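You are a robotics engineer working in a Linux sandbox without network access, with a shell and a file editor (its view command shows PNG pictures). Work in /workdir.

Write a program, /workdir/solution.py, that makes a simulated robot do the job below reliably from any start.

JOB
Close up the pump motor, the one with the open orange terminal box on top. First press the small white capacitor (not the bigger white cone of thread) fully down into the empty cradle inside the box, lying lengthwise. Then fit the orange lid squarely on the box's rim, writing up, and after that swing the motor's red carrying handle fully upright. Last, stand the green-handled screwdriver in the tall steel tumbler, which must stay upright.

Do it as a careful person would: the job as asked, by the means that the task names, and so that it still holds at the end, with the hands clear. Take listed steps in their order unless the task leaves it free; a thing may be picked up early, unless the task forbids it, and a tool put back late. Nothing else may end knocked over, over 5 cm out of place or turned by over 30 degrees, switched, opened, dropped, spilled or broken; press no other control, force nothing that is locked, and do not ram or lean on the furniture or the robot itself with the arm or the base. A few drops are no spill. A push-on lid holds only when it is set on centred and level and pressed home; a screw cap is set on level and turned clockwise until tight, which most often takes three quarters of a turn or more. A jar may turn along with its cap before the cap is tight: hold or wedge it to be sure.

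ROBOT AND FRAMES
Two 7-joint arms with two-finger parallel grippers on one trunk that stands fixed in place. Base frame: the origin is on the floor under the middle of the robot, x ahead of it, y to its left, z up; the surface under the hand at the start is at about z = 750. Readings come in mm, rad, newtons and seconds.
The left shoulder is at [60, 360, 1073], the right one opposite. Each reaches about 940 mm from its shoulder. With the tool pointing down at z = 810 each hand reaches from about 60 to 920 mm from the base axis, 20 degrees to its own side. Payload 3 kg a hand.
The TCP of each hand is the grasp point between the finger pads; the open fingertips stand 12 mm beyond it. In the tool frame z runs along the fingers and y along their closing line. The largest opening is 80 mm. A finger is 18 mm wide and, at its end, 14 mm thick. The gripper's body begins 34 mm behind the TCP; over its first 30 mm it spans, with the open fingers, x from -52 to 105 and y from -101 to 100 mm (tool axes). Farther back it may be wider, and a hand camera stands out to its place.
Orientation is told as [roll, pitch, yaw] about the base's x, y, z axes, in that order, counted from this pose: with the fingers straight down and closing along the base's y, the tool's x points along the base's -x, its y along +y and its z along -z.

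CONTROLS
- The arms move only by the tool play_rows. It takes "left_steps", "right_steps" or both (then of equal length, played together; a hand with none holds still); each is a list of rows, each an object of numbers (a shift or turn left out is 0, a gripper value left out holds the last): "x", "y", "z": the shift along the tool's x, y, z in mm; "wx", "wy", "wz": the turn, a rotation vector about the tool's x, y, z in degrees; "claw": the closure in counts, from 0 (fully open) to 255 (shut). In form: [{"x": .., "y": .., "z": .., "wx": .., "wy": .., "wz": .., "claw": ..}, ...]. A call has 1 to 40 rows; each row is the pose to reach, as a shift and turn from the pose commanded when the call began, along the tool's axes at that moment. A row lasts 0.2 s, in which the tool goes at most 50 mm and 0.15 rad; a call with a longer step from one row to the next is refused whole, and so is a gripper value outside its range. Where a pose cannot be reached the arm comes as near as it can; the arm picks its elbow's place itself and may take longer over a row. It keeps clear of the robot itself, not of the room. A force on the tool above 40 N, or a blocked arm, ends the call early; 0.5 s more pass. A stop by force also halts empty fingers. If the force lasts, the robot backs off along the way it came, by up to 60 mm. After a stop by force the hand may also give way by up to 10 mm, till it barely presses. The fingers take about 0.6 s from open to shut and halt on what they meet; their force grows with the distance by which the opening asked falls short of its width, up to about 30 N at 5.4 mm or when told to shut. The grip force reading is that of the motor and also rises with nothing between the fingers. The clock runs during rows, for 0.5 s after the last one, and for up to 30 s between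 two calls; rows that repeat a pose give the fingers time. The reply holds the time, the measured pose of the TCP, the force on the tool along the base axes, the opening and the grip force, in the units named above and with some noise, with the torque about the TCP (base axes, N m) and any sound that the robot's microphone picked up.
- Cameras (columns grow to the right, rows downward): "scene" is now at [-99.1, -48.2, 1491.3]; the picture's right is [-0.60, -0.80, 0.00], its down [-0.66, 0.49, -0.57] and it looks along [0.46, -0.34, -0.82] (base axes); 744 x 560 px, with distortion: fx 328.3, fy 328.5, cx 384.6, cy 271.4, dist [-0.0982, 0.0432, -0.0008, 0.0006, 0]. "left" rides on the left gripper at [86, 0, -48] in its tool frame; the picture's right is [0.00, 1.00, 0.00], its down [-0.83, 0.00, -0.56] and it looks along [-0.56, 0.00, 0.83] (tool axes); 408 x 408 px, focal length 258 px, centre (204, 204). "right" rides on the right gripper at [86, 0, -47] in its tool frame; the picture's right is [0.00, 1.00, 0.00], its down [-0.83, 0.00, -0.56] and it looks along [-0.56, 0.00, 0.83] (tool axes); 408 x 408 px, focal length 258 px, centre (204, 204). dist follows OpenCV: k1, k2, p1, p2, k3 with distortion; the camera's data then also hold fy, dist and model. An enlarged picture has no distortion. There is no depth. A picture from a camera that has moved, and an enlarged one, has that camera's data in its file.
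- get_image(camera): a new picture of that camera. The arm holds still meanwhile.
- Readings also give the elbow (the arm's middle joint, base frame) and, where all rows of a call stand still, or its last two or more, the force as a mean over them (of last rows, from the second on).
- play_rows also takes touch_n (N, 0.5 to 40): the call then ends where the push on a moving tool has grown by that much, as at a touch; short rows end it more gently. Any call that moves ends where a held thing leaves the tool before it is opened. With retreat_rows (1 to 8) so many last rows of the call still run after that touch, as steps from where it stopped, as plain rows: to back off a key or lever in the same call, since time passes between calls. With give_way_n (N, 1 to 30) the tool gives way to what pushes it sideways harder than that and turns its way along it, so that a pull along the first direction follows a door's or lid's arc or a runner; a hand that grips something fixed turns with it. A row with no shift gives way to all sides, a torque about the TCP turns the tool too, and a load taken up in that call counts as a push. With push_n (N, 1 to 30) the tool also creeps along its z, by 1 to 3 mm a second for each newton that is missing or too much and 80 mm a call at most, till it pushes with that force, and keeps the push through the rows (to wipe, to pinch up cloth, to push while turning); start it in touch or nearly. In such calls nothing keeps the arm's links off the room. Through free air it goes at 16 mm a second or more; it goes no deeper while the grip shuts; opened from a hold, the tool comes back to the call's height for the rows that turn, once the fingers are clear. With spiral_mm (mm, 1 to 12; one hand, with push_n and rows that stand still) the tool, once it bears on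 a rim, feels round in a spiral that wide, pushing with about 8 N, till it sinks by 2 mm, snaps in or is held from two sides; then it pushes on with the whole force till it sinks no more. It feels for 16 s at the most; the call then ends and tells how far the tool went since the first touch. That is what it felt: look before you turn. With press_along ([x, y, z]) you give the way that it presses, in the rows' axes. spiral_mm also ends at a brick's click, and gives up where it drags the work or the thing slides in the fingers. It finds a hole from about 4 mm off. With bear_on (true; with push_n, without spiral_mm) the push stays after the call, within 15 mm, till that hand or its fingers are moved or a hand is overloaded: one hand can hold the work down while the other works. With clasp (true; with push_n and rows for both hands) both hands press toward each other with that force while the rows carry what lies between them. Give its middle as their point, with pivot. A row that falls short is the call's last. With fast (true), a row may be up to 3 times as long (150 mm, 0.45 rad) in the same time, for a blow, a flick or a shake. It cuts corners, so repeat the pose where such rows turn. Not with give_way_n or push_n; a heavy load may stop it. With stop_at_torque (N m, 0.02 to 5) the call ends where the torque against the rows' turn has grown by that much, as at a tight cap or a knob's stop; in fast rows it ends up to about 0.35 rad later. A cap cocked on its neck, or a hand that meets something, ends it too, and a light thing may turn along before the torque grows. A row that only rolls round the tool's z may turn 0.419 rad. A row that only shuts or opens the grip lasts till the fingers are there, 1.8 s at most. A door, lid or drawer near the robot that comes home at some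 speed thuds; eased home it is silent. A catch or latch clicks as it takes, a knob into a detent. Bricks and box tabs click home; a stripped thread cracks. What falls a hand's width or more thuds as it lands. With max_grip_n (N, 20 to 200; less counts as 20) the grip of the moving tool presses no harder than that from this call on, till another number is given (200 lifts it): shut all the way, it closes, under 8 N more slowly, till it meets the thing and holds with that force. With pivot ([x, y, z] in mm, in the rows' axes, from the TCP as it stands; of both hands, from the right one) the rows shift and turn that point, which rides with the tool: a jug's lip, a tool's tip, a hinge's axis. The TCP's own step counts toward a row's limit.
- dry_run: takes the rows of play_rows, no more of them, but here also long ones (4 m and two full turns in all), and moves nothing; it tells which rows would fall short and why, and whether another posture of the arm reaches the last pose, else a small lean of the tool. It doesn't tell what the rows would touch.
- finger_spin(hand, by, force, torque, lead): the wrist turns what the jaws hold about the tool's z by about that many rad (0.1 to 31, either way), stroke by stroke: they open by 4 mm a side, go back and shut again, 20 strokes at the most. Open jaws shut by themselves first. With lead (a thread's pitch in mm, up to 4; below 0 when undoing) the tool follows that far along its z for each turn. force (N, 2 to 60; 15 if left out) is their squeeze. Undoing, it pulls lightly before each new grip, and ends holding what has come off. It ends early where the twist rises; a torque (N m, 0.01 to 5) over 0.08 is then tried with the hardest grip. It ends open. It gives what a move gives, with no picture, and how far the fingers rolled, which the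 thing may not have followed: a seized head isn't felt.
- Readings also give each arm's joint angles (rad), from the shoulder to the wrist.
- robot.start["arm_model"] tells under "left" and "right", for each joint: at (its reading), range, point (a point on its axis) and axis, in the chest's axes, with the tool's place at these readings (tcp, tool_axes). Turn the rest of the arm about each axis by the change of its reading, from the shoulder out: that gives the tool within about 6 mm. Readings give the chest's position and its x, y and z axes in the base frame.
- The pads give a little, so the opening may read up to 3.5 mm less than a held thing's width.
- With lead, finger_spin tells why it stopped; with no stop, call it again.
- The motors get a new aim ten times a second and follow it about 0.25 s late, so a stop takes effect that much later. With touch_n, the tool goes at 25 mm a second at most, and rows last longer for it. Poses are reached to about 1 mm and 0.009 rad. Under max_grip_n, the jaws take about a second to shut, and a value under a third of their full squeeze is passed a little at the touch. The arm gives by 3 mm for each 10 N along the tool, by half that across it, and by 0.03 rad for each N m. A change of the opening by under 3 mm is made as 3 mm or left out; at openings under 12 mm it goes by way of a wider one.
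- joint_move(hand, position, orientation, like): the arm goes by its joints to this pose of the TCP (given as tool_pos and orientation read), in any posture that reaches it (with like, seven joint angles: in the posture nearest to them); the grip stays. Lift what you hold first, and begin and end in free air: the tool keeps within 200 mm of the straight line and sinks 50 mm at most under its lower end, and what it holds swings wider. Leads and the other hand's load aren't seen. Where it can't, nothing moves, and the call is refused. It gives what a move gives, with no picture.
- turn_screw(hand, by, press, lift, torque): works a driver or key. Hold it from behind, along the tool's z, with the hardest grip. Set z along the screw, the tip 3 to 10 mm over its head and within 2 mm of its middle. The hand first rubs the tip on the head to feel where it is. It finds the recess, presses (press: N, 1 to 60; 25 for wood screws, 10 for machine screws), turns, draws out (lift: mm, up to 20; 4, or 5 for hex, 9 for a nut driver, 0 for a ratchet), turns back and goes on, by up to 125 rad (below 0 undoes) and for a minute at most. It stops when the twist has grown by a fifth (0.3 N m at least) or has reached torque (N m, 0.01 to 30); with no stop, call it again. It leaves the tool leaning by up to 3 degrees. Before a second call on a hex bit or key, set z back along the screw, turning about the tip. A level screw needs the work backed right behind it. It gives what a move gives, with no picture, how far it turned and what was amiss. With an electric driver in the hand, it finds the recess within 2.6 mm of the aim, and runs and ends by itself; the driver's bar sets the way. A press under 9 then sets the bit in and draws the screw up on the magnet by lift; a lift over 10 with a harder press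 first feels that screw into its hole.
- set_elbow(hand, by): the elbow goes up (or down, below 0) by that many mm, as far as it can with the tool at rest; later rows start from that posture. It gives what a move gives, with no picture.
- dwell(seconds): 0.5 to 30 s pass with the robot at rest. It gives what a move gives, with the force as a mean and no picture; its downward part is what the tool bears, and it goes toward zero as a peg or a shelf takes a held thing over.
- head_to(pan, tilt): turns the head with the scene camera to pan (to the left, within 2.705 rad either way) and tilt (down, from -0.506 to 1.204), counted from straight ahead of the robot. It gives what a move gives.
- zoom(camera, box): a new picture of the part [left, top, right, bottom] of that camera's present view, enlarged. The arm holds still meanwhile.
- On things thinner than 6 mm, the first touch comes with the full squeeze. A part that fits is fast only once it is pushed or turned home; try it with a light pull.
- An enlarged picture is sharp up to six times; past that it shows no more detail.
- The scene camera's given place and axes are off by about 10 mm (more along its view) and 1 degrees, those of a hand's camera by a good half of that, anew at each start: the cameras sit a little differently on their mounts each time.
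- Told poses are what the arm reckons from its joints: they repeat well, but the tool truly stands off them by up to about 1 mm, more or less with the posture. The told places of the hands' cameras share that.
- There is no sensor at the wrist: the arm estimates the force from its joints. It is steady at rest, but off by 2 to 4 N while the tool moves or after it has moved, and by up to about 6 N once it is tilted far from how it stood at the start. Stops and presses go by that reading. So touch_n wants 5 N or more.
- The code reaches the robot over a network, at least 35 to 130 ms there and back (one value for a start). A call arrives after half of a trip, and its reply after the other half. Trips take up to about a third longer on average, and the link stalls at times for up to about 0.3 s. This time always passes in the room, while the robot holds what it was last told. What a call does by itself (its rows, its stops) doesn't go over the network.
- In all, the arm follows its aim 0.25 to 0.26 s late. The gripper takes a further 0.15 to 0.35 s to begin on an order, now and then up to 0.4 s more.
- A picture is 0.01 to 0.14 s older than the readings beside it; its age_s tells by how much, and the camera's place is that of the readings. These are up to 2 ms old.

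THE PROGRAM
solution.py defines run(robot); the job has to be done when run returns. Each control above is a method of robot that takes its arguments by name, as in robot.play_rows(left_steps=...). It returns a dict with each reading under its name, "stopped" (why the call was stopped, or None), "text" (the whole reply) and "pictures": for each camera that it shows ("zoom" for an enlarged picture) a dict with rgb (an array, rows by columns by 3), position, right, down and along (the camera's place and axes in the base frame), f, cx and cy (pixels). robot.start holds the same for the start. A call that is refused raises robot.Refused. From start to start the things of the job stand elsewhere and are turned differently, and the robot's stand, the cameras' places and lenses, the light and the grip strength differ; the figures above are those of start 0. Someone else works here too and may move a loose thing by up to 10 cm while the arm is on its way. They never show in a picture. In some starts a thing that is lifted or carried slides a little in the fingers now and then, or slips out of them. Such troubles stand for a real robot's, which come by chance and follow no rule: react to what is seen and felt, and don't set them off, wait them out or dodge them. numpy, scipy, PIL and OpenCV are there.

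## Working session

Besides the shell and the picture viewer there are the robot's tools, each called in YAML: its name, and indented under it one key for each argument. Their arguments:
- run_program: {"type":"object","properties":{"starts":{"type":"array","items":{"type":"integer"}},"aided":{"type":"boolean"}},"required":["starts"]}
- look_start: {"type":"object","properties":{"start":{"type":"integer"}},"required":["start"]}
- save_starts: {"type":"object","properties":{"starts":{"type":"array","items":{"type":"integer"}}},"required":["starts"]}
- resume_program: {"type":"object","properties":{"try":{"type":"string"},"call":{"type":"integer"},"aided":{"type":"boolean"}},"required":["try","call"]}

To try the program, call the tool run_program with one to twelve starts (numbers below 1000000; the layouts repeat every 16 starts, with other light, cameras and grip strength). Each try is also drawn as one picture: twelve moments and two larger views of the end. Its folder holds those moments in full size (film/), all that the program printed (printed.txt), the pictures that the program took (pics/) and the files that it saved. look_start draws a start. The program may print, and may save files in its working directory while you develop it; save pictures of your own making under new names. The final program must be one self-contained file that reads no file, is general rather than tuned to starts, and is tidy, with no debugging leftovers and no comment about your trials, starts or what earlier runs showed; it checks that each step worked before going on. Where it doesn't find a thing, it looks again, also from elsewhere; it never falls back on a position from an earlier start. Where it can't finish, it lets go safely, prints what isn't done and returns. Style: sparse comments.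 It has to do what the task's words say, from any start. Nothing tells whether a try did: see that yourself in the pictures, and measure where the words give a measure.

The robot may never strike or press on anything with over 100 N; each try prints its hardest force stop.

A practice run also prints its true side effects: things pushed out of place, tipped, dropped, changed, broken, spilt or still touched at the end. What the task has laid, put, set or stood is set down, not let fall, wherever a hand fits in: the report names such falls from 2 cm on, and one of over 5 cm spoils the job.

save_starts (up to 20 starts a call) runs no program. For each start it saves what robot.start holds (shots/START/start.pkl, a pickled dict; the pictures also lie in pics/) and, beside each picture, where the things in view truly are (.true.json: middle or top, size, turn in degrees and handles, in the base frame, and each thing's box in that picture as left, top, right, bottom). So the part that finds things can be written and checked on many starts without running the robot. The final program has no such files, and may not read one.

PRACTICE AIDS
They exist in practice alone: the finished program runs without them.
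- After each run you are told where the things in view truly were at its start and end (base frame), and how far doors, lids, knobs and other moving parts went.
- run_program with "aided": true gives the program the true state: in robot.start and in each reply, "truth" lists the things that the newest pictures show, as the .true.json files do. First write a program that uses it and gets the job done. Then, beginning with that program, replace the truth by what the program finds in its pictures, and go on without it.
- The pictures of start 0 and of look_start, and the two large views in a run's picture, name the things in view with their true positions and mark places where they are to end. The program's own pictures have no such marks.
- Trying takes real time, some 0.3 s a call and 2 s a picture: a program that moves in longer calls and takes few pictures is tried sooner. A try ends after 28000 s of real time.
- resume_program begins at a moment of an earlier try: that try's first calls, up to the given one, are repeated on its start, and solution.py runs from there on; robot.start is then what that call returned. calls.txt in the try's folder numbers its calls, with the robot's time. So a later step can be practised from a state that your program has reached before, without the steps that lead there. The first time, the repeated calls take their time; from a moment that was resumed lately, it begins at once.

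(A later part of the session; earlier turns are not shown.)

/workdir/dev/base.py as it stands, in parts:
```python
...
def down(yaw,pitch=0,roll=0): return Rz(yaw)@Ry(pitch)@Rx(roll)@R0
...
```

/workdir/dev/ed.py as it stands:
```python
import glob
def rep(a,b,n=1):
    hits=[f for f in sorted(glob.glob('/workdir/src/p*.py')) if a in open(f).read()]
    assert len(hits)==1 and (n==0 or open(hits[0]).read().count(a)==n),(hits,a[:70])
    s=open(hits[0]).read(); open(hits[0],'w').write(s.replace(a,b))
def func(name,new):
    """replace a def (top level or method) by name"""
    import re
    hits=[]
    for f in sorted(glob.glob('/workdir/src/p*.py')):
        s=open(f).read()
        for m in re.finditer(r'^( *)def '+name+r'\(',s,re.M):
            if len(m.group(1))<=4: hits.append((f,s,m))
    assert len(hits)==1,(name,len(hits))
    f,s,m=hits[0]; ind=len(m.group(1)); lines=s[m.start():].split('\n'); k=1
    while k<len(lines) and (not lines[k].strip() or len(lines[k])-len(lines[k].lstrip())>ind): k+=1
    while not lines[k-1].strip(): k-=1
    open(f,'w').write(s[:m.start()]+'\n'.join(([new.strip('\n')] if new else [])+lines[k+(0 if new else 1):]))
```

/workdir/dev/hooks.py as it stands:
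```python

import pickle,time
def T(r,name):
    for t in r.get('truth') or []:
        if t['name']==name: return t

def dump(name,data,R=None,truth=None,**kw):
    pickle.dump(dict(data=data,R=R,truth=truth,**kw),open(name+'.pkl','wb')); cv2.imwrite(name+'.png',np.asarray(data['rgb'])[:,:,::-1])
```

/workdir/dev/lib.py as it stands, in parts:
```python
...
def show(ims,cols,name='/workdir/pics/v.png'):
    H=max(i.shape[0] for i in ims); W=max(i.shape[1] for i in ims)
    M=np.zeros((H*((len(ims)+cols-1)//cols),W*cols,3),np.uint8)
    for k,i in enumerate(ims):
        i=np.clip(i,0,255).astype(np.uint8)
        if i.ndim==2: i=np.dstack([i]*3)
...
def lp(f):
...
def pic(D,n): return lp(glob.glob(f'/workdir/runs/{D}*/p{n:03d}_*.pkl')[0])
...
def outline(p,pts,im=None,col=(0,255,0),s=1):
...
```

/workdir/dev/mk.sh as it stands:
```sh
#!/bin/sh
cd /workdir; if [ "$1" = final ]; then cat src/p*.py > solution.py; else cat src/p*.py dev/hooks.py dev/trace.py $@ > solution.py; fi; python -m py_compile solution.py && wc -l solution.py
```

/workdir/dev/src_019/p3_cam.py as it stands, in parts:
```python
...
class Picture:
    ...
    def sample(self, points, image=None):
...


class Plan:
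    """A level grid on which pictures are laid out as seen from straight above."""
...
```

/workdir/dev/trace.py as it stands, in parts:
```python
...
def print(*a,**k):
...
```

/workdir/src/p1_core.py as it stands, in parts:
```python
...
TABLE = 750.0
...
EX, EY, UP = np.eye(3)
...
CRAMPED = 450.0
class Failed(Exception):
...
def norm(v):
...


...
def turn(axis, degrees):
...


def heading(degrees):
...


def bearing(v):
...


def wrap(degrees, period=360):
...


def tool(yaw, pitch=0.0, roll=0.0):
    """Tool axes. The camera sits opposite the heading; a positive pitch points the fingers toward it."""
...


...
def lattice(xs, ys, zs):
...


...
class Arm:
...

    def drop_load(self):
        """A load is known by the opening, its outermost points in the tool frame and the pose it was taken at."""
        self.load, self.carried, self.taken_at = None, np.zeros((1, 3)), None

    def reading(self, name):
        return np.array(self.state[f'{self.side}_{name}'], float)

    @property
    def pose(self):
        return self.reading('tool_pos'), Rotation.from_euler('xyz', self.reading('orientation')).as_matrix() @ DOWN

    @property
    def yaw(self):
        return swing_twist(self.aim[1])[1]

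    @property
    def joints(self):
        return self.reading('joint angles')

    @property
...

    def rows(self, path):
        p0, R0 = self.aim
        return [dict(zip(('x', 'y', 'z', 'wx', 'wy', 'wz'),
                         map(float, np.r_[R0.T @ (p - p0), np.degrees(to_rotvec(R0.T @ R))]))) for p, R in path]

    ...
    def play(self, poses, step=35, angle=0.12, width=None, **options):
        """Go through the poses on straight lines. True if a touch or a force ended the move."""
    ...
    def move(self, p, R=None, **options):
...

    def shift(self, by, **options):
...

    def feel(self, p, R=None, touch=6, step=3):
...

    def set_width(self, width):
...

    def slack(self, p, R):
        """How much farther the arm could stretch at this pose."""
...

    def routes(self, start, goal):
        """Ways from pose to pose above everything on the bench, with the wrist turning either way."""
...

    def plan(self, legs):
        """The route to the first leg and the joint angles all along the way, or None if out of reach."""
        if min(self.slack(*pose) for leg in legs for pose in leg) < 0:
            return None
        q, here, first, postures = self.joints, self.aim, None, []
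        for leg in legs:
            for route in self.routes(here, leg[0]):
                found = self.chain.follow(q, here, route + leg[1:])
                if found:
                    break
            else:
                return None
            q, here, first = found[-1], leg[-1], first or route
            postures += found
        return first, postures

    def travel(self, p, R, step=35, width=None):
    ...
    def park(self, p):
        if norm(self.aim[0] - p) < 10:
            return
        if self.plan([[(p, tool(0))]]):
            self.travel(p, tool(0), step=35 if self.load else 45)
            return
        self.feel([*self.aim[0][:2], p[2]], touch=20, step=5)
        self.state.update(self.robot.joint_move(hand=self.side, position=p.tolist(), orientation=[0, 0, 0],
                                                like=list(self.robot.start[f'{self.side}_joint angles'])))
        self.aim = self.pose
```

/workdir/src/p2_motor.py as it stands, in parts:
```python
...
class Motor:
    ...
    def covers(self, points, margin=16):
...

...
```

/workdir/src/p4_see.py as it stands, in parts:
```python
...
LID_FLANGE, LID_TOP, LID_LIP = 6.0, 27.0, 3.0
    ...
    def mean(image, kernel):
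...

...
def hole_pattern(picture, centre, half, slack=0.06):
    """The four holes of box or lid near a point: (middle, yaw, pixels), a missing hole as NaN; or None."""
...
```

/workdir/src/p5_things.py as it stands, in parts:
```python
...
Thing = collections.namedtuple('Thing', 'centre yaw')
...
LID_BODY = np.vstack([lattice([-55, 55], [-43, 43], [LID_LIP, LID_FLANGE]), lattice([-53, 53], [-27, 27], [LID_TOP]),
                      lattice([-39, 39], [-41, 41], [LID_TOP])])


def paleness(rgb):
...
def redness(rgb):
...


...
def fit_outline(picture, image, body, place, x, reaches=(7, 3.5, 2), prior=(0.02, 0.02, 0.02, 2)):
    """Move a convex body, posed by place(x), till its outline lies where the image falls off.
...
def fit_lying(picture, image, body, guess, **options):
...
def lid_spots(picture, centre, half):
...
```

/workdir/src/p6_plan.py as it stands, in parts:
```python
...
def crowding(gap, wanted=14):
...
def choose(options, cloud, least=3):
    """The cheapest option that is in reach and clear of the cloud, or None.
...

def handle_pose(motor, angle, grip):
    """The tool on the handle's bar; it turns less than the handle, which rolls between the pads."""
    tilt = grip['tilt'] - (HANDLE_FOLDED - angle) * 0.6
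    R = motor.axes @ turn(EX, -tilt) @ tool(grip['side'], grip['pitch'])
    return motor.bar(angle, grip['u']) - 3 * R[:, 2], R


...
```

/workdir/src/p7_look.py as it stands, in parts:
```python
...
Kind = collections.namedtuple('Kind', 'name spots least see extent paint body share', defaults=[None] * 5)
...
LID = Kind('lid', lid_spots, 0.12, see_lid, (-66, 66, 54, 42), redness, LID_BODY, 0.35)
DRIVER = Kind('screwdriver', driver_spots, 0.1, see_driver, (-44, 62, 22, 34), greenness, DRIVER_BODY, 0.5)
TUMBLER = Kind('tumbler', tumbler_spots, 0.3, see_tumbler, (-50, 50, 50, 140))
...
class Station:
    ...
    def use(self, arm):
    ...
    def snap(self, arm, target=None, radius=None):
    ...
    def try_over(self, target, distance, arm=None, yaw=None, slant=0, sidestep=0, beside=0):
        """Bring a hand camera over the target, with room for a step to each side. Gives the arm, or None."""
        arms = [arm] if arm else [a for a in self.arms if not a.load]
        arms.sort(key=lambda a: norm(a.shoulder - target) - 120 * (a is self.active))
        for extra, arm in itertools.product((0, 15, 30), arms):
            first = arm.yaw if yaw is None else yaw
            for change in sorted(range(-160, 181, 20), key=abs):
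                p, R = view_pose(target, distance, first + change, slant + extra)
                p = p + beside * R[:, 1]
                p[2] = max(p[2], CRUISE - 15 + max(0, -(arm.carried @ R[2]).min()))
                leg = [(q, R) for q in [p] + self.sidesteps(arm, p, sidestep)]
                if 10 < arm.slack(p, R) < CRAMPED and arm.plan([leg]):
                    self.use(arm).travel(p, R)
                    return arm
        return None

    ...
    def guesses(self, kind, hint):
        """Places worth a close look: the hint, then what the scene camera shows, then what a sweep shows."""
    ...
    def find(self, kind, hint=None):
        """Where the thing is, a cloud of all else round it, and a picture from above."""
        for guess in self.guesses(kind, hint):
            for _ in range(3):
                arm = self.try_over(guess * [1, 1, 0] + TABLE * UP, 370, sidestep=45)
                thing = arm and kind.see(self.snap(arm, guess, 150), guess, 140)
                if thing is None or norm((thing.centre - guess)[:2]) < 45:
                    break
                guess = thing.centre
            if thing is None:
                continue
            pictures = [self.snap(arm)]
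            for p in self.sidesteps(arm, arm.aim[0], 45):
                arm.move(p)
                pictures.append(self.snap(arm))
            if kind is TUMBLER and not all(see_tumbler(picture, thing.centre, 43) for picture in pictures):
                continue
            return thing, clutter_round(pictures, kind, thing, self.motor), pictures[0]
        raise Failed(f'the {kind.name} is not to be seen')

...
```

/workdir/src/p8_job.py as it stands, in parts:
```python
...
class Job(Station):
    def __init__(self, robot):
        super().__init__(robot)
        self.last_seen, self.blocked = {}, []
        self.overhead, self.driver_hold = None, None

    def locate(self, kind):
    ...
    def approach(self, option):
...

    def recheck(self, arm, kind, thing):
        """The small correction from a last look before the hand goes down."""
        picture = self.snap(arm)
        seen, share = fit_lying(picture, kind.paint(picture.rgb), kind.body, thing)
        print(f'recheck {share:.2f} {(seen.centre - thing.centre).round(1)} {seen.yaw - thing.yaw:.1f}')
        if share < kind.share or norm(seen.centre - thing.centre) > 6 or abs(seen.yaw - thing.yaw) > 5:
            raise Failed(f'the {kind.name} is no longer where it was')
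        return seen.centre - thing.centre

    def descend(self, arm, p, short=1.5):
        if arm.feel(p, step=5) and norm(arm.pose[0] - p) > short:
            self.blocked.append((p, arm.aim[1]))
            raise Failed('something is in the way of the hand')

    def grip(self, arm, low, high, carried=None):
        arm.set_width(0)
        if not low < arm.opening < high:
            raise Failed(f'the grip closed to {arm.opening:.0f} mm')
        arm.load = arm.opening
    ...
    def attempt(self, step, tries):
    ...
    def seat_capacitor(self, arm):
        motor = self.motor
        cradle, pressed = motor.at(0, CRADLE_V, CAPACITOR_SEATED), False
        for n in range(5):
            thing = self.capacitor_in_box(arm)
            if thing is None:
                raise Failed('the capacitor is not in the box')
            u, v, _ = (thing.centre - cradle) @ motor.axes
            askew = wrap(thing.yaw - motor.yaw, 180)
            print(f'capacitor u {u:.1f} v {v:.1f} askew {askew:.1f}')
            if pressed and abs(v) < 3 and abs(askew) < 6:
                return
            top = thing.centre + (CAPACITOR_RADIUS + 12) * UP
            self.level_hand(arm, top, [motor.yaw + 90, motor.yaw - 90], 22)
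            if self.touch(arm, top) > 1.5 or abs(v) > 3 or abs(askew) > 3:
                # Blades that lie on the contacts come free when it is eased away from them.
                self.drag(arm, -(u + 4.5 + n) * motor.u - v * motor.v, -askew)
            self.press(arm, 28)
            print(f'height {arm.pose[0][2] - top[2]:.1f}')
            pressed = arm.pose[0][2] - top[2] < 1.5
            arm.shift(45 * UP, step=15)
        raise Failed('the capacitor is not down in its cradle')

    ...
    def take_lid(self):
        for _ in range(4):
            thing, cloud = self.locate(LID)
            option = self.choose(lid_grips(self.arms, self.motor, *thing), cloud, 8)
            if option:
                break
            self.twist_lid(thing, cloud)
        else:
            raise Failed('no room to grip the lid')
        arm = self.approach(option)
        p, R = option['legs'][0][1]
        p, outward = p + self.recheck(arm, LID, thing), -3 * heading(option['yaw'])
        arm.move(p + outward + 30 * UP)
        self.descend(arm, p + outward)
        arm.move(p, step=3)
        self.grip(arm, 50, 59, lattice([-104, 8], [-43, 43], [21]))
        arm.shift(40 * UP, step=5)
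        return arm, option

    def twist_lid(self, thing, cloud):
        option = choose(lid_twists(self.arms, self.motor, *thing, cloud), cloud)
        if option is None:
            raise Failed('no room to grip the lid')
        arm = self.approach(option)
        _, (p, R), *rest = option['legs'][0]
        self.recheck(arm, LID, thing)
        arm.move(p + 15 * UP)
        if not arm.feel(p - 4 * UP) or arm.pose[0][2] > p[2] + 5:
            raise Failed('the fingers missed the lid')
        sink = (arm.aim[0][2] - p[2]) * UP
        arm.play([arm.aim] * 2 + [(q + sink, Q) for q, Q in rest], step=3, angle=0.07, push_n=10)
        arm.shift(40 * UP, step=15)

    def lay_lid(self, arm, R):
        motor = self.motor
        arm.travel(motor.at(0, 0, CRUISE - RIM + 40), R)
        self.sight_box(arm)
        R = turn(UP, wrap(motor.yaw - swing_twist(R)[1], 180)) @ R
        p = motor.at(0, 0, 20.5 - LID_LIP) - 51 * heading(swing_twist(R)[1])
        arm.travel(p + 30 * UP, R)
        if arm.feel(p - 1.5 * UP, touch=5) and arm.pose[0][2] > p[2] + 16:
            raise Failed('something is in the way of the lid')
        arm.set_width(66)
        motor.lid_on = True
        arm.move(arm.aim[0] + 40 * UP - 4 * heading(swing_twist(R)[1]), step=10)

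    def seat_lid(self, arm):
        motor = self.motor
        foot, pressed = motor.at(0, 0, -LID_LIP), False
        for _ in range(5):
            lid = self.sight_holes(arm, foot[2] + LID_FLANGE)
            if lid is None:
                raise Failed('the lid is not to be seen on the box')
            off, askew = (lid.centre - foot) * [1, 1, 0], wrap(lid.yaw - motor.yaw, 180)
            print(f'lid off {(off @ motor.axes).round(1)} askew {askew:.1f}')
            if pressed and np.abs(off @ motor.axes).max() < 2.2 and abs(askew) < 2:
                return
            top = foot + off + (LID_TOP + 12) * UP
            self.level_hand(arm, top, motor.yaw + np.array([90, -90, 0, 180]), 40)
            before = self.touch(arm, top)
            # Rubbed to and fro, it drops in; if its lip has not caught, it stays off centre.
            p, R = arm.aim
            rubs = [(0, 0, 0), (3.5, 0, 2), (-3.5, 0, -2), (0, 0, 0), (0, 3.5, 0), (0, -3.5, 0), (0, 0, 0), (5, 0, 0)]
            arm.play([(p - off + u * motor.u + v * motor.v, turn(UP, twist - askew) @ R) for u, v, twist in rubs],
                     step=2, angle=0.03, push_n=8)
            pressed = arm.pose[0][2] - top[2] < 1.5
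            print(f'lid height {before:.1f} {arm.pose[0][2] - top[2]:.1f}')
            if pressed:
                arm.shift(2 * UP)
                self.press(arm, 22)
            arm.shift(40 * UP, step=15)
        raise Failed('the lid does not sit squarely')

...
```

```bash
cd /workdir/dev; cat x3.py; cat > e.py <<'EOF'
from ed import *
# posture
rep("""    def rows(self, path):""","""    @property
    def twisted(self):
        return not self.load and abs(self.joints[2]) > 0.8

    def rows(self, path):""")
func("park",None) if False else None
rep("""        if norm(self.aim[0] - p) < 10:
            return
        if self.plan([[(p, tool(0))]]):
            self.travel(p, tool(0), step=35 if self.load else 45)
            return
        self.feel([*self.aim[0][:2], p[2]], touch=20, step=5)
        self.state.update(self.robot.joint_move(hand=self.side, position=p.tolist(), orientation=[0, 0, 0],
                                                like=list(self.robot.start[f'{self.side}_joint angles'])))
        self.aim = self.pose
""","""        if norm(self.aim[0] - p) > 10:
            if self.plan([[(p, tool(0))]]):
                self.travel(p, tool(0), step=35 if self.load else 45)
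            else:
                self.feel([*self.aim[0][:2], p[2]], touch=20, step=5)
        if norm(self.aim[0] - p) > 10 or self.twisted:
            self.state.update(self.robot.joint_move(hand=self.side, position=p.tolist(), orientation=[0, 0, 0],
                                                    like=list(self.robot.start[f'{self.side}_joint angles'])))
            self.aim = self.pose
""")
rep("""    def plan(self, legs):
""","""    def plan(self, legs, ways=2):
""")
rep("for route in self.routes(here, leg[0]):","for route in itertools.islice(self.routes(here, leg[0]), ways):")
rep("if 10 < arm.slack(p, R) < CRAMPED and arm.plan([leg]):","if 10 < arm.slack(p, R) < CRAMPED and arm.plan([leg], ways=1):")
rep("""        for guess in self.guesses(kind, hint):
            for _ in range(3):""","""        if any(arm.twisted for arm in self.arms):
            self.use(None)
        for guess in self.guesses(kind, hint):
            for _ in range(3):""")
rep("-(u + 4.5 + n) * motor.u","-(u + 4.5 + 1.3 * n) * motor.u")
# lid
rep("""                      lattice([-39, 39], [-41, 41], [LID_TOP])])
""","""                      lattice([-39, 39], [-41, 41], [LID_TOP])])
UPTURNED_BODY = LID_BODY * [1, 1, -1]
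""")
func("see_lid",'''
def shows_writing(picture, top, yaw):
    red = np.log(picture.sample(Plan(top, 35, 0.7, yaw).points)[..., 0] + 15)
    strokes = cv2.morphologyEx(red, cv2.MORPH_BLACKHAT, np.ones((11, 11), np.uint8)) > 0.35
    return strokes[18:-18].mean() > 0.035


def see_lid(picture, centre, half):
    """The middle of its open side, which is off the bench if it lies upturned, and its heading; or None."""
    for score, guess in lid_spots(picture, centre, half)[:2]:
        if score < 0.1:
            break
        top = np.r_[guess.centre[:2], TABLE + LID_TOP]
        if shows_writing(picture, top, guess.yaw):
            pattern = hole_pattern(picture, [*top[:2], TABLE + LID_FLANGE], 85, 0.04)
            if pattern:
                return Thing(pattern[0] - LID_FLANGE * UP, pattern[1])
        else:
            thing, share = fit_lying(picture, redness(picture.rgb), UPTURNED_BODY, Thing(top, guess.yaw),
                                     reaches=(12, 7, 3.5, 2))
            if share > 0.55:
                return thing
    return None
''')
rep("""DRIVER = Kind(""","""UPTURNED_LID = LID._replace(body=UPTURNED_BODY)
DRIVER = Kind(""")
rep("""def handle_pose(""",'''def lid_turnings(arms, centre, yaw, cloud):
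    """The upturned lid is pinched by an end wall and stood on its side; a push from behind lays it down."""
    choices = itertools.product(arms, (52, -52), (90, -90), range(-90, 91, 30), (40, 10, 80))
    for arm, end, side, change, ahead in choices:
        way, landing = yaw + side + change, centre + ahead * EX
        frame, R, Q, level = turn(UP, way), tool(yaw + side, -20), tool(way, 66), tool(way)
        p = centre + turn(UP, yaw + side) @ [6, end, -7.5]
        q, behind = landing + frame @ [-47, end, 22], landing + frame @ [-97, 0, 55]
        room = (np.abs((cloud - landing) @ frame + 12 * EX)[:, :2] - 60).max(1).min()
        leg = [(p + 70 * UP, R), (p, R), (p + 85 * UP, R), (q + 55 * UP, Q), (q, Q), (q - 45 * Q[:, 2], Q),
               (q - 45 * Q[:, 2] + 90 * UP, Q), (behind + 60 * UP, level), (behind, level),
               (behind + 65 * heading(way), level)]
        cost = abs(change) / 45 + abs(ahead - 40) / 20 + crowding(room, 20) + norm(p - arm.shoulder) / 200
        yield dict(arm=arm, cost=cost, width=28, legs=[leg])


def handle_pose(''')
rep("""        for _ in range(4):
            thing, cloud = self.locate(LID)
""","""        for _ in range(5):
            thing, cloud = self.locate(LID)
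            if thing.centre[2] > TABLE:
                self.turn_lid_over(thing, cloud)
                continue
""")
rep("""    def twist_lid(""","""    def turn_lid_over(self, thing, cloud):
        option = self.choose(lid_turnings(self.arms, *thing, cloud), cloud)
        if option is None:
            raise Failed('no room to turn the lid over')
        arm = self.approach(option)
        _, (p, R), lifted, turned, (q, Q), *push = option['legs'][0]
        p = p + self.recheck(arm, UPTURNED_LID, thing)
        arm.move(p + 35 * UP)
        self.descend(arm, p, short=9)
        self.grip(arm, 0.8, 12, lattice([-50, 50], [-105, 105], [20]))
        arm.play([lifted, turned], step=8)
        arm.feel(q - 5 * UP)
        arm.set_width(28)
        if arm.play(push, step=10):
            raise Failed('something is in the way of the hand')
        arm.shift(50 * UP)

    def twist_lid(""")
rep("""        arm.travel(p + 30 * UP, R)
        if arm.feel(p - 1.5 * UP, touch=5) and arm.pose[0][2] > p[2] + 16:
            raise Failed('something is in the way of the lid')
""","""        arm.travel(p + 45 * UP, R)
        arm.feel(p - 1.5 * UP, step=5)
""")
EOF
python e.py; cat > x1.py <<'EOF'
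def _run(robot):
    job = Job(robot)
    for a in job.arms:
        if a.opening < 70: a.set_width(70)
    job.attempt(job.survey, 2)
    job.attempt(job.fit_lid, 4)
    job.attempt(job.finish, 2)
EOF
./mk.sh dev/x1.py; cd ..; cat > dev/t.py <<'EOF'
exec(open('/workdir/dev/lib.py').read())
bad=0;n=0
for d in sorted(glob.glob('/workdir/runs/02[1-6]*')):
    for f in sorted(glob.glob(d+'/p*_find.pkl')):
        p=lp(f); t=T(p.meta,'terminal box lid')
        if not t or p.focal[0]<300: continue
        c=np.array(t['centre'])
        if not p.covers(c[None],90)[0] or c[2]>790: continue
        s=see_lid(p,c,140); n+=1
        if s is None or (s.centre[2]>TABLE)!=(t['tilt']>90) or t['tilt']>90 or norm((s.centre-c)[:2])>4: print(f[14:],t['tilt'],s and ((s.centre-c).round(1),round(wrap(s.yaw-t['yaw'],180),1)))
print(n)
EOF
python dev/t.py
```

```text
def view_pose(target,distance,yaw,slant=0,aside=15):
    R=tool(yaw,CAMERA_TILT-aside-slant)
    return target+distance*(UP*math.cos(math.radians(slant))-heading(yaw)*math.sin(math.radians(slant)))-R@CAMERA_AT,R
def run(robot):
    state=dict(robot.start); L=Arm(robot,'left',state); Rr=Arm(robot,'right',state)
    def snap(a,name,target=None,radius=None):
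        p,R=a.pose
        if target is None: r=robot.get_image(camera=a.side); d=r['pictures'][a.side]
        else:
            q=(target-p)@R-CAMERA_AT; z=q@CAMERA_ALONG; c=204+258.3*np.array([q[1],q@np.cross(CAMERA_ALONG,EY)])/z; h=min(204,258.3*radius/z); c=np.clip(c,h,408-h)
            r=robot.zoom(camera=a.side,box=[int(x) for x in np.r_[c-h,c+h]]); d=r['pictures']['zoom']
        dump(name,d,R,r.get('truth'),pose=p,other=(L if a is Rr else Rr).pose); return r
    def go(a,target,dist,yaw,slant,aside=15):
        for dy in (0,20,-20,40,-40,60,-60,90,-90,120,-120,150,-150,180):
            p,R=view_pose(target,dist,yaw+dy,slant,aside)
            if a.plan([[(p,R)]]): a.travel(p,R); return yaw+dy
        print('no view')
    Rr.park(); L.park(); robot.head_to(pan=-0.1,tilt=0.88); r=robot.get_image(camera='scene'); dump('scene',r['pictures']['scene'],None,r['truth'])
    G={t['name']:t for t in state['truth']+r['truth']+robot.start['truth']}
    box=np.array(G['terminal box rim']['top']); lid=np.array(G['terminal box lid']['centre']); cap=np.array(G['new capacitor']['centre'])
    sd=np.array(G['green screwdriver']['handles'][0]); tum=np.array(G['steel tumbler']['centre']); tum[2]=864
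    for a,sg in((L,-1),(Rr,1)):
        y0=bearing(box-a.shoulder)
        for k,(dy,d,sl) in enumerate([(0,300,0),(0,200,28),(sg*85,260,25),(sg*170,200,0)]):
            y=go(a,box,d,y0+dy,sl); snap(a,f'{a.side}_box{k}',box,95)
        if a is L:
            go(a,lid,330,-100,0); snap(a,'lid',lid,110); go(a,cap,330,-100,0); snap(a,'cap_far',cap,150)
            R=tool(G['new capacitor']['yaw']+90)
            if not a.plan([[(cap+70*UP,R)]]): R=tool(G['new capacitor']['yaw']-90)
            a.travel(cap+70*UP,R); snap(a,'cap_near')
            a.park()
    a=Rr
    y=go(a,tum,260,90,0); snap(a,'tum0',tum,150); go(a,tum,260,y,25); snap(a,'tum1',tum,150); go(a,tum,260,y+90,25); snap(a,'tum2',tum,150)
    if sd[1]>50: a.park(); a=L
    y=bearing(sd-a.shoulder)+180; tg=sd+[-20,0,0]
    p,R=view_pose(tg,350,y,-10,10)
    for k,o in enumerate([(0,0),(0,45),(0,-45),(-45,0)]):
        a.travel(p+turn(UP,y+180)@[o[0],o[1],0],R); snap(a,f'st{k}')
    snap(a,'sd',sd,110); a.park()
    if G['terminal box rim']['top'][0]>570:
        Rr.travel(np.array([520,-60,1150.]),tool(0))
        for k,yaw in enumerate((0,90,180)):
            Rr.travel(np.array([520,-60,1150.]),tool(yaw),width=30 if k<2 else 80)
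            R=turn(UP,-90)@turn(EY,CAMERA_TILT-90)@DOWN
            if k==0: L.travel(np.array([520,330,1190.])-R@CAMERA_AT,R)
            snap(L,f'hand{k}',np.array([520,-60,1200.]),150)
1908 solution.py
021_start43/p096_find.pkl 180 (array([-0.6, -0.3, 14. ]), np.float64(-0.3))
021_start43/p107_find.pkl 180 (array([-0.6, -0.2, 14. ]), np.float64(-0.4))
021_start43/p118_find.pkl 180 (array([-0.8, -0.4, 14. ]), np.float64(-0.4))
021_start43/p129_find.pkl 180 (array([-0.8, -0.7, 14. ]), np.float64(-0.2))
021_start43/p140_find.pkl 180 (array([-0.8, -0.2, 14. ]), np.float64(-0.6))
026_start128/p090_find.pkl 175 None
026_start128/p101_find.pkl 175 None
026_start128/p113_find.pkl 175 None
026_start128/p124_find.pkl 175 None
026_start128/p136_find.pkl 175 None
76
```

```bash
cd /workdir; cat > dev/t.py <<'EOF'
exec(open('/workdir/dev/lib.py').read())
ims=[]
for D,n in (('026_start128',90),('026_start128',101),('021_start43',96)):
    p=pic(D,n); t=T(p.meta,'terminal box lid'); c=np.array(t['centre']); print(t)
    for score,g in lid_spots(p,c,140)[:2]:
        top=np.r_[g.centre[:2],TABLE+27]
        def place(x): return np.array([x[0],x[1],x[3]]),turn(UP,x[2])
        x,sh=fit_outline(p,redness(p.rgb),UPTURNED_BODY,place,[*top[:2],g.yaw,top[2]],(12,7,3.5,2),(0.02,0.02,0.02,0.1,4))
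        th,s=fit_lying(p,redness(p.rgb),UPTURNED_BODY,Thing(top,g.yaw),reaches=(12,7,3.5,2))
        print(score,g,shows_writing(p,top,g.yaw),th,s,x,sh)
        ims.append(outline(p,th.centre+UPTURNED_BODY@turn(UP,th.yaw).T)); break
    ims.append(redness(p.rgb)*100-200)
show(ims,4)
EOF
python dev/t.py
```

```text
{'name': 'terminal box lid', 'centre': [398.0, 117.0, 772.0], 'size': [110.0, 86.0, 27.0], 'yaw': 114.0, 'tilt': 175, 'foot_top_z': [755.0, 789.0]}
0.8168978095054626 Thing(centre=array([397.83, 117.34, 765.  ]), yaw=120.0) False Thing(centre=array([398.44, 116.32, 777.  ]), yaw=np.float64(113.5873203578624)) 0.0 [398.32 116.54 113.77 792.55] 0.8655511140823364
{'name': 'terminal box lid', 'centre': [398.0, 117.0, 772.0], 'size': [110.0, 86.0, 27.0], 'yaw': 114.0, 'tilt': 175, 'foot_top_z': [755.0, 789.0]}
0.8016436696052551 Thing(centre=array([397.21, 117.87, 765.  ]), yaw=120.0) False Thing(centre=array([398.52, 116.55, 777.  ]), yaw=np.float64(113.5942277132326)) 0.0 [398.96 117.5  113.73 792.28] 0.8945556879043579
{'name': 'terminal box lid', 'centre': [505.0, 49.0, 763.0], 'size': [110.0, 86.0, 27.0], 'yaw': -58.0, 'tilt': 180, 'foot_top_z': [750.0, 777.0]}
0.9304444789886475 Thing(centre=array([503.2 ,  48.79, 765.  ]), yaw=120.0) False Thing(centre=array([504.36,  48.74, 777.  ]), yaw=np.float64(121.69260935932581)) 0.9283376336097717 [505.87  48.45 121.7  787.9 ] 0.9120075106620789
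```

View /workdir/pics/v.png

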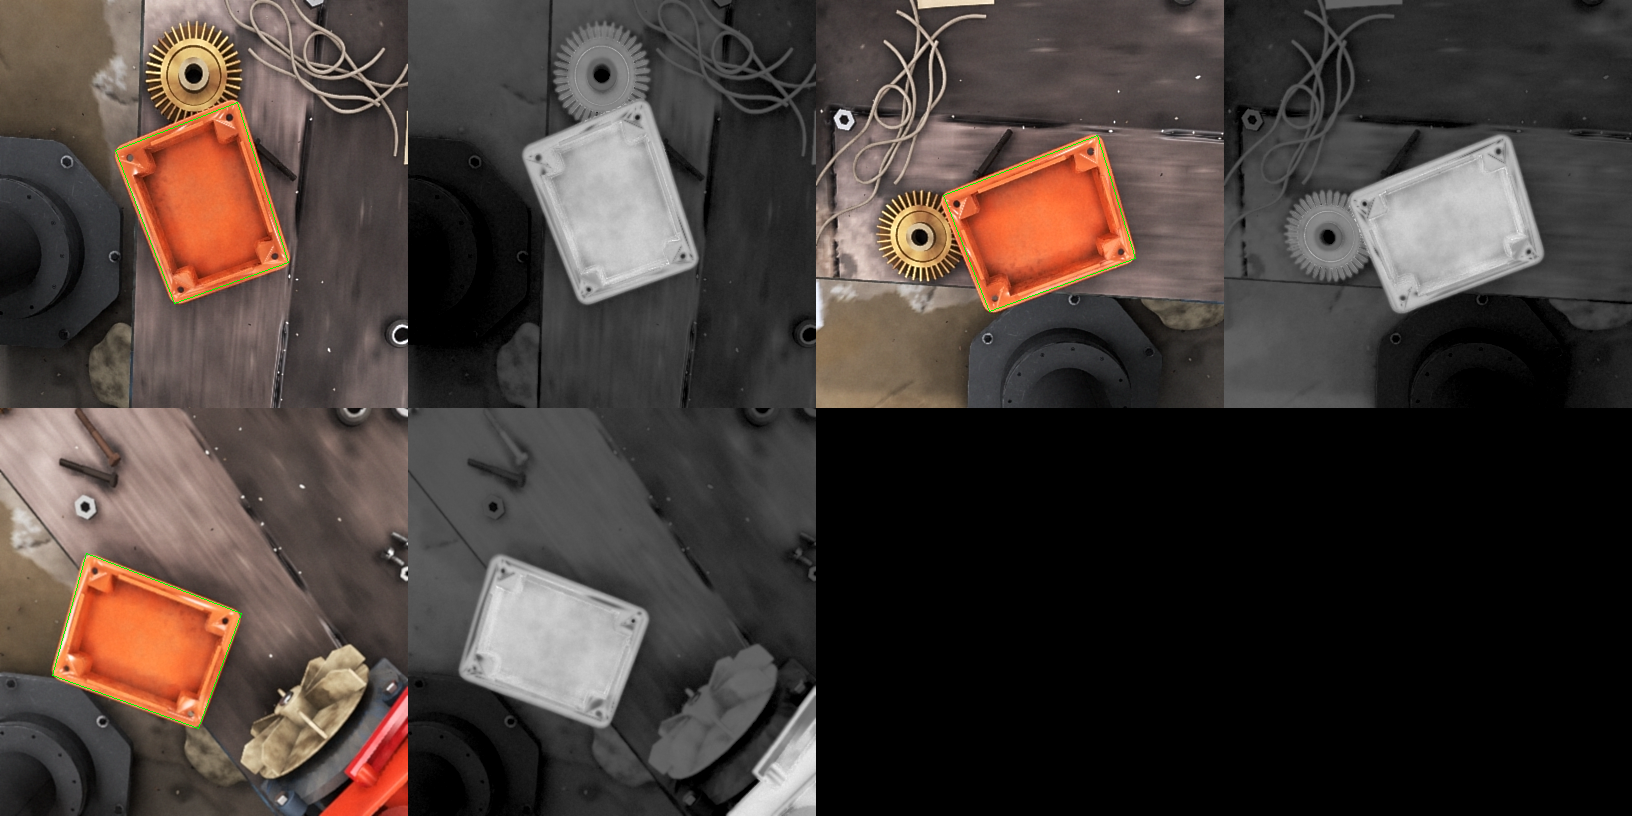

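```bash
cd /workdir/dev; cat > e.py <<'EOF'
from ed import *
rep("UPTURNED_BODY = LID_BODY * [1, 1, -1]","UPTURNED_BODY = LID_BODY * [1.03, 1.04, -1]")
rep("UPTURNED_LID = LID._replace(body=UPTURNED_BODY)\n","")
rep("        p = p + self.recheck(arm, UPTURNED_LID, thing)\n        arm.move(p + 35 * UP)\n        self.descend(arm, p, short=9)","        arm.move(p + 40 * UP)\n        self.descend(arm, p, short=16)")
func("recheck",'''
    def recheck(self, arm, kind, thing):
        """The small correction from a last look; none where two searches in a row agree against that look."""
        picture = self.snap(arm)
        seen, share = fit_lying(picture, kind.paint(picture.rgb), kind.body, thing)
        print(f'recheck {share:.2f} {(seen.centre - thing.centre).round(1)} {seen.yaw - thing.yaw:.1f}')
        if share >= kind.share and norm(seen.centre - thing.centre) < 6 and abs(seen.yaw - thing.yaw) < 5:
            return seen.centre - thing.centre
        if any(norm(thing.centre - centre) < 3 for centre in self.doubted):
            return np.zeros(3)
        self.doubted.append(thing.centre)
        raise Failed(f'the {kind.name} is not where it was seen')
''')
rep("self.last_seen, self.blocked = {}, []","self.last_seen, self.blocked, self.doubted = {}, [], []")
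func("descend",'''
    def descend(self, arm, p, short=1.5):
        """True if the hand has touched something, at most that much short of p."""
        touched = arm.feel(p, step=5)
        if touched and norm(arm.pose[0] - p) > short:
            self.blocked.append((p, arm.aim[1]))
            raise Failed('something is in the way of the hand')
        return touched
''')
rep("""        self.descend(arm, p + outward)
        arm.move(p, step=3)
""","""        if self.descend(arm, p + outward, short=12):
            p[2] = arm.pose[0][2] + 2
        arm.move(p, step=3)
""")
EOF
python e.py; ./mk.sh dev/x1.py
```

```text
1913 solution.py
```

resume_program:
  try: "026_start128"
  call: 86
  aided: true

```text
start 128: the program crashed; ended at 170 s after 8 calls; force stops 0; side effects: box lid tipped; box lid was dropped, not set down; picture: runs/027_start128/film.png
truly, at the start (base frame, mm): new capacitor middle [585.0, -54.0, 766.0], turned -105.0 degrees; capacitor cradle top [415.0, -182.0, 869.0], turned -79.0 degrees; terminal box lid middle [385.0, -5.0, 763.0], turned -94.0 degrees; terminal box rim top [429.0, -179.0, 902.0], turned -79.0 degrees; carrying handle middle [486.0, -168.0, 862.0], turned to -110.0 degrees (shut -110.0, open 0.0); green screwdriver middle [750.0, -239.0, 760.0], turned -90.0 degrees; steel tumbler middle [383.0, -504.0, 807.0], turned 90.0 degrees; pump motor middle [433.0, -197.0, 826.0], turned -79.0 degrees; lid screw middle [424.0, -362.0, 753.0], turned -68.0 degrees; lid screw middle [400.0, -355.0, 753.0], turned 2.0 degrees; thick cotton string middle [399.0, -392.0, 752.0]; white thread middle [366.0, -403.0, 751.0]; pliers handle middle [502.0, -321.0, 756.0], turned to -0.0 degrees (shut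 0.0, open 30.0); red pliers middle [522.0, -337.0, 756.0], turned -151.0 degrees; white thread cone middle [578.0, -397.0, 777.0], turned -69.0 degrees; teal wire middle [547.0, -354.0, 760.0]
truly, at the end (base frame, mm): new capacitor middle [415.0, -182.0, 886.0], turned -79.0 degrees; capacitor cradle top [415.0, -182.0, 869.0], turned -79.0 degrees; terminal box lid middle [398.0, 117.0, 772.0], turned 114.0 degrees; terminal box rim top [429.0, -179.0, 902.0], turned -79.0 degrees; carrying handle middle [486.0, -168.0, 862.0], turned to -110.0 degrees (shut -110.0, open 0.0); green screwdriver middle [750.0, -239.0, 760.0], turned -90.0 degrees; steel tumbler middle [383.0, -504.0, 807.0], turned 90.0 degrees; casing bolt middle [396.0, 111.0, 753.0], turned 124.0 degrees; 13 mm steel nut middle [380.0, 95.0, 753.0], turned -90.0 degrees; rusty casing bolt middle [414.0, 123.0, 753.0], turned 90.0 degrees; casing bolt middle [446.0, 152.0, 753.0], turned -34.0 degrees; motor fan middle [416.0, -110.0, 812.0], turned to -0.0 degrees (shut 0.0, open 360.0); brass impeller middle [385.0, 202.0, 757.0], turned -90.0 degrees; 14 mm wrench socket middle [449.0, -693.0, 764.0], turned 129.0 degrees; steel gear middle [463.0, -653.0, 760.0], turned -90.0 degrees; cotton string middle [464.0, 219.0, 753.0]
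truly, parts that move: carrying handle turns from -110 (shut) to 0 (open) degrees: -110 at the start, -110 to -110 on the way, -110 at the end; pliers handle turns from 0 (shut) to 30 (open) degrees: -0 at the start, -0 to -0 on the way, -0 at the end; motor fan turns from 0 (shut) to 360 (open) degrees: 0 at the start, 0 to 0 on the way, -0 at the end
Traceback (most recent call last):
  File "solution.py", line 1906, in run
    p=Proxy(robot); _run(p); print('calls',p.n,'time %.0f'%p.last['time']); _jl.close()
                    ~~~~^^^
  File "solution.py", line 1911, in _run
    job.attempt(job.survey, 2)
    ~~~~~~~~~~~^^^^^^^^^^^^^^^
  File "solution.py", line 1427, in attempt
    step()
    ~~~~^^
  File "solution.py", line 1881, in g
    L('>',name,*[x.name for x in a if isinstance(x,Kind)]); t0=time.process_time(); r=f(self,*a,**k)
                                                                                      ~^^^^^^^^^^^^^
  File "solution.py", line 1295, in survey
    pattern = arm and see_box(self.snap(arm, guess, 130), guess, 125)
                              ~~~~~~~~~^^^^^^^^^^^^^^^^^
  File "solution.py", line 1195, in snap
    data = self.robot.start['pictures'][arm.side]
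           ~~~~~~~~~~~~~~~~~~~~~~~~~~~~^^^^^^^^^^
KeyError: 'left'
```

resume_program:
  try: "021_start43"
  call: 94
  aided: true

```text
start 43: the program crashed; ended at 176 s after 9 calls; force stops 0; side effects: box lid tipped; box lid was dropped, not set down; picture: runs/028_start43/film.png
truly, at the start (base frame, mm): new capacitor middle [750.0, 18.0, 766.0], turned -90.0 degrees; capacitor cradle top [565.0, -132.0, 869.0], turned -79.0 degrees; terminal box lid middle [545.0, 28.0, 763.0], turned 14.0 degrees; terminal box rim top [579.0, -129.0, 902.0], turned -79.0 degrees; carrying handle middle [636.0, -118.0, 862.0], turned to -110.0 degrees (shut -110.0, open 0.0); green screwdriver middle [900.0, -189.0, 760.0], turned -90.0 degrees; steel tumbler middle [535.0, -405.0, 807.0], turned 9.0 degrees; motor fan middle [566.0, -60.0, 812.0], turned to 0.0 degrees (shut 0.0, open 360.0); 13 mm steel nut middle [530.0, 145.0, 753.0], turned -90.0 degrees; casing bolt middle [546.0, 161.0, 753.0], turned 124.0 degrees; rusty casing bolt middle [564.0, 173.0, 753.0], turned 90.0 degrees; white thread middle [516.0, -353.0, 751.0]; thick cotton string middle [549.0, -342.0, 752.0]; casing bolt middle [596.0, 202.0, 753.0], turned -34.0 degrees; pump motor middle [583.0, -148.0, 826.0], turned -79.0 degrees; black motor cable middle [645.0, -94.0, 809.0]
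truly, at the end (base frame, mm): new capacitor middle [565.0, -133.0, 886.0], turned -83.0 degrees; capacitor cradle top [565.0, -132.0, 869.0], turned -79.0 degrees; terminal box lid middle [505.0, 49.0, 763.0], turned -58.0 degrees; terminal box rim top [579.0, -129.0, 902.0], turned -79.0 degrees; carrying handle middle [636.0, -118.0, 862.0], turned to -110.0 degrees (shut -110.0, open 0.0); green screwdriver middle [900.0, -189.0, 760.0], turned -90.0 degrees; steel tumbler middle [535.0, -405.0, 807.0], turned 9.0 degrees; pump motor middle [583.0, -148.0, 826.0], turned -79.0 degrees; black motor cable middle [645.0, -94.0, 809.0]; motor fan middle [566.0, -60.0, 812.0], turned to -0.5 degrees (shut 0.0, open 360.0); taped cable joint middle [696.0, -112.0, 754.0], turned 0.0 degrees; blue motor lead middle [746.0, -183.0, 769.0]; red motor lead middle [754.0, -235.0, 776.0]; 14 mm steel washer middle [735.0, -158.0, 751.0], turned -90.0 degrees; pliers handle middle [652.0, -271.0, 756.0], turned to -0.0 degrees (shut 0.0, open 30.0); wire connector middle [794.0, -110.0, 754.0], turned -75.0 degrees
truly, parts that move: carrying handle turns from -110 (shut) to 0 (open) degrees: -110 at the start, -110 to -110 on the way, -110 at the end; motor fan turns from 0 (shut) to 360 (open) degrees: 0 at the start, -0.5 to 0 on the way, -0.5 at the end; pliers handle turns from 0 (shut) to 30 (open) degrees: -0 at the start, -0 to -0 on the way, -0 at the end
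Traceback (most recent call last):
  File "solution.py", line 1906, in run
    p=Proxy(robot); _run(p); print('calls',p.n,'time %.0f'%p.last['time']); _jl.close()
                    ~~~~^^^
  File "solution.py", line 1911, in _run
    job.attempt(job.survey, 2)
    ~~~~~~~~~~~^^^^^^^^^^^^^^^
  File "solution.py", line 1427, in attempt
    step()
    ~~~~^^
  File "solution.py", line 1881, in g
    L('>',name,*[x.name for x in a if isinstance(x,Kind)]); t0=time.process_time(); r=f(self,*a,**k)
                                                                                      ~^^^^^^^^^^^^^
  File "solution.py", line 1295, in survey
    pattern = arm and see_box(self.snap(arm, guess, 130), guess, 125)
                              ~~~~~~~~~^^^^^^^^^^^^^^^^^
  File "solution.py", line 1195, in snap
    data = self.robot.start['pictures'][arm.side]
           ~~~~~~~~~~~~~~~~~~~~~~~~~~~~^^^^^^^^^^
KeyError: 'right'
```

```bash
cd /workdir/dev; cat > e.py <<'EOF'
from ed import *
rep("""            self.state.update(self.robot.joint_move(hand=self.side, position=p.tolist(), orientation=[0, 0, 0],
                                                    like=list(self.robot.start[f'{self.side}_joint angles'])))
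""","""            swing = math.radians(bearing(p - self.shoulder))
            self.state.update(self.robot.joint_move(hand=self.side, position=p.tolist(), orientation=[0, 0, 0],
                                                    like=[swing, -0.5, 0, 2.4, 0, 1.2, swing]))
""")
EOF
python e.py; cat > x0.py <<'EOF'
def resumed(robot):
    robot.start['pictures']={s:robot.get_image(camera=s)['pictures'][s] for s in('left','right')}
    job = Job(robot)
    for a in job.arms:
        if a.opening < 70: a.set_width(70)
    job.attempt(job.survey, 2)
    return job
EOF
cat > x1.py <<'EOF'
def _run(robot):
    job=resumed(robot)
    job.attempt(job.fit_lid, 4)
    job.attempt(job.finish, 2)
EOF
./mk.sh dev/x0.py dev/x1.py
```

```text
1918 solution.py
```

resume_program:
  try: "026_start128"
  call: 86
  aided: true

```text
start 128: the program ran to its end; ended at 332 s after 105 calls; force stops 0; side effects: box lid tipped; box lid was dropped, not set down; picture: runs/029_start128/film.png
truly, at the start (base frame, mm): new capacitor middle [585.0, -54.0, 766.0], turned -105.0 degrees; capacitor cradle top [415.0, -182.0, 869.0], turned -79.0 degrees; terminal box lid middle [385.0, -5.0, 763.0], turned -94.0 degrees; terminal box rim top [429.0, -179.0, 902.0], turned -79.0 degrees; carrying handle middle [486.0, -168.0, 862.0], turned to -110.0 degrees (shut -110.0, open 0.0); green screwdriver middle [750.0, -239.0, 760.0], turned -90.0 degrees; steel tumbler middle [383.0, -504.0, 807.0], turned 90.0 degrees; pump motor middle [433.0, -197.0, 826.0], turned -79.0 degrees; lid screw middle [424.0, -362.0, 753.0], turned -68.0 degrees; lid screw middle [400.0, -355.0, 753.0], turned 2.0 degrees; thick cotton string middle [399.0, -392.0, 752.0];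 white thread middle [366.0, -403.0, 751.0]; pliers handle middle [502.0, -321.0, 756.0], turned to -0.0 degrees (shut 0.0, open 30.0); red pliers middle [522.0, -337.0, 756.0], turned -151.0 degrees; white thread cone middle [578.0, -397.0, 777.0], turned -69.0 degrees; teal wire middle [547.0, -354.0, 760.0]
truly, at the end (base frame, mm): new capacitor middle [415.0, -182.0, 886.0], turned -79.0 degrees; capacitor cradle top [415.0, -182.0, 869.0], turned -79.0 degrees; terminal box lid middle [398.0, 117.0, 772.0], turned 114.0 degrees; terminal box rim top [429.0, -179.0, 902.0], turned -79.0 degrees; carrying handle middle [486.0, -168.0, 862.0], turned to -110.0 degrees (shut -110.0, open 0.0); green screwdriver middle [750.0, -239.0, 760.0], turned -90.0 degrees; steel tumbler middle [383.0, -504.0, 807.0], turned 90.0 degrees; 14 mm wrench socket middle [449.0, -693.0, 764.0], turned 129.0 degrees; steel gear middle [463.0, -653.0, 760.0], turned -90.0 degrees; round tin middle [475.0, -672.0, 766.0], turned -90.0 degrees; yellow screwdriver middle [488.0, -760.0, 762.0], turned 3.0 degrees; 17 mm wrench socket middle [493.0, -696.0, 766.0], turned 37.0 degrees; 12 mm wrench socket middle [509.0, -660.0, 769.0], turned -90.0 degrees; combination spanner middle [478.0, -504.0, 754.0], turned -107.0 degrees; rewound stator middle [615.0, -655.0, 801.0], turned -90.0 degrees; long tie bolt middle [464.0, -468.0, 753.0], turned -126.0 degrees
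truly, parts that move: carrying handle turns from -110 (shut) to 0 (open) degrees: -110 at the start, -110 to -110 on the way, -110 at the end; pliers handle turns from 0 (shut) to 30 (open) degrees: -0 at the start, -0 to -0 on the way, -0 at the end; motor fan turns from 0 (shut) to 360 (open) degrees: -0 at the start, -0 to -0 on the way, -0 at the end; tester dial turns from 0 (shut) to 110 (open) degrees: 0 at the start, 0 to 0 on the way, 0 at the end; cooler motor shaft turns from 0 (shut) to 360 (open) degrees: -0 at the start, -0 to -0 on the way, -0 at the end
fit_lid: no room to grip the lid
fit_lid: no room to grip the lid
fit_lid: no room to grip the lid
fit_lid: no room to grip the lid
```

resume_program:
  try: "021_start43"
  call: 94
  aided: true

```text
start 43: the program ran to its end; ended at 431 s after 140 calls; force stops 0; side effects: box lid tipped; box lid on the floor; box lid was dropped, not set down; picture: runs/030_start43/film.png
truly, at the start (base frame, mm): new capacitor middle [750.0, 18.0, 766.0], turned -90.0 degrees; capacitor cradle top [565.0, -132.0, 869.0], turned -79.0 degrees; terminal box lid middle [545.0, 28.0, 763.0], turned 14.0 degrees; terminal box rim top [579.0, -129.0, 902.0], turned -79.0 degrees; carrying handle middle [636.0, -118.0, 862.0], turned to -110.0 degrees (shut -110.0, open 0.0); green screwdriver middle [900.0, -189.0, 760.0], turned -90.0 degrees; steel tumbler middle [535.0, -405.0, 807.0], turned 9.0 degrees; motor fan middle [566.0, -60.0, 812.0], turned to 0.0 degrees (shut 0.0, open 360.0); 13 mm steel nut middle [530.0, 145.0, 753.0], turned -90.0 degrees; casing bolt middle [546.0, 161.0, 753.0], turned 124.0 degrees; rusty casing bolt middle [564.0, 173.0, 753.0], turned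 90.0 degrees; white thread middle [516.0, -353.0, 751.0]; thick cotton string middle [549.0, -342.0, 752.0]; casing bolt middle [596.0, 202.0, 753.0], turned -34.0 degrees; pump motor middle [583.0, -148.0, 826.0], turned -79.0 degrees; black motor cable middle [645.0, -94.0, 809.0]
truly, at the end (base frame, mm): 
truly, parts that move: carrying handle turns from -110 (shut) to 0 (open) degrees: -110 at the start, -110 to -110 on the way, -110 at the end; motor fan turns from 0 (shut) to 360 (open) degrees: 0 at the start, -0.5 to 0 on the way, -0.5 at the end; pliers handle turns from 0 (shut) to 30 (open) degrees: -0 at the start, -0 to -0 on the way, -0 at the end
fit_lid: no room to grip the lid
fit_lid: no room to grip the lid
fit_lid: no room to grip the lid
fit_lid: no room to grip the lid
```

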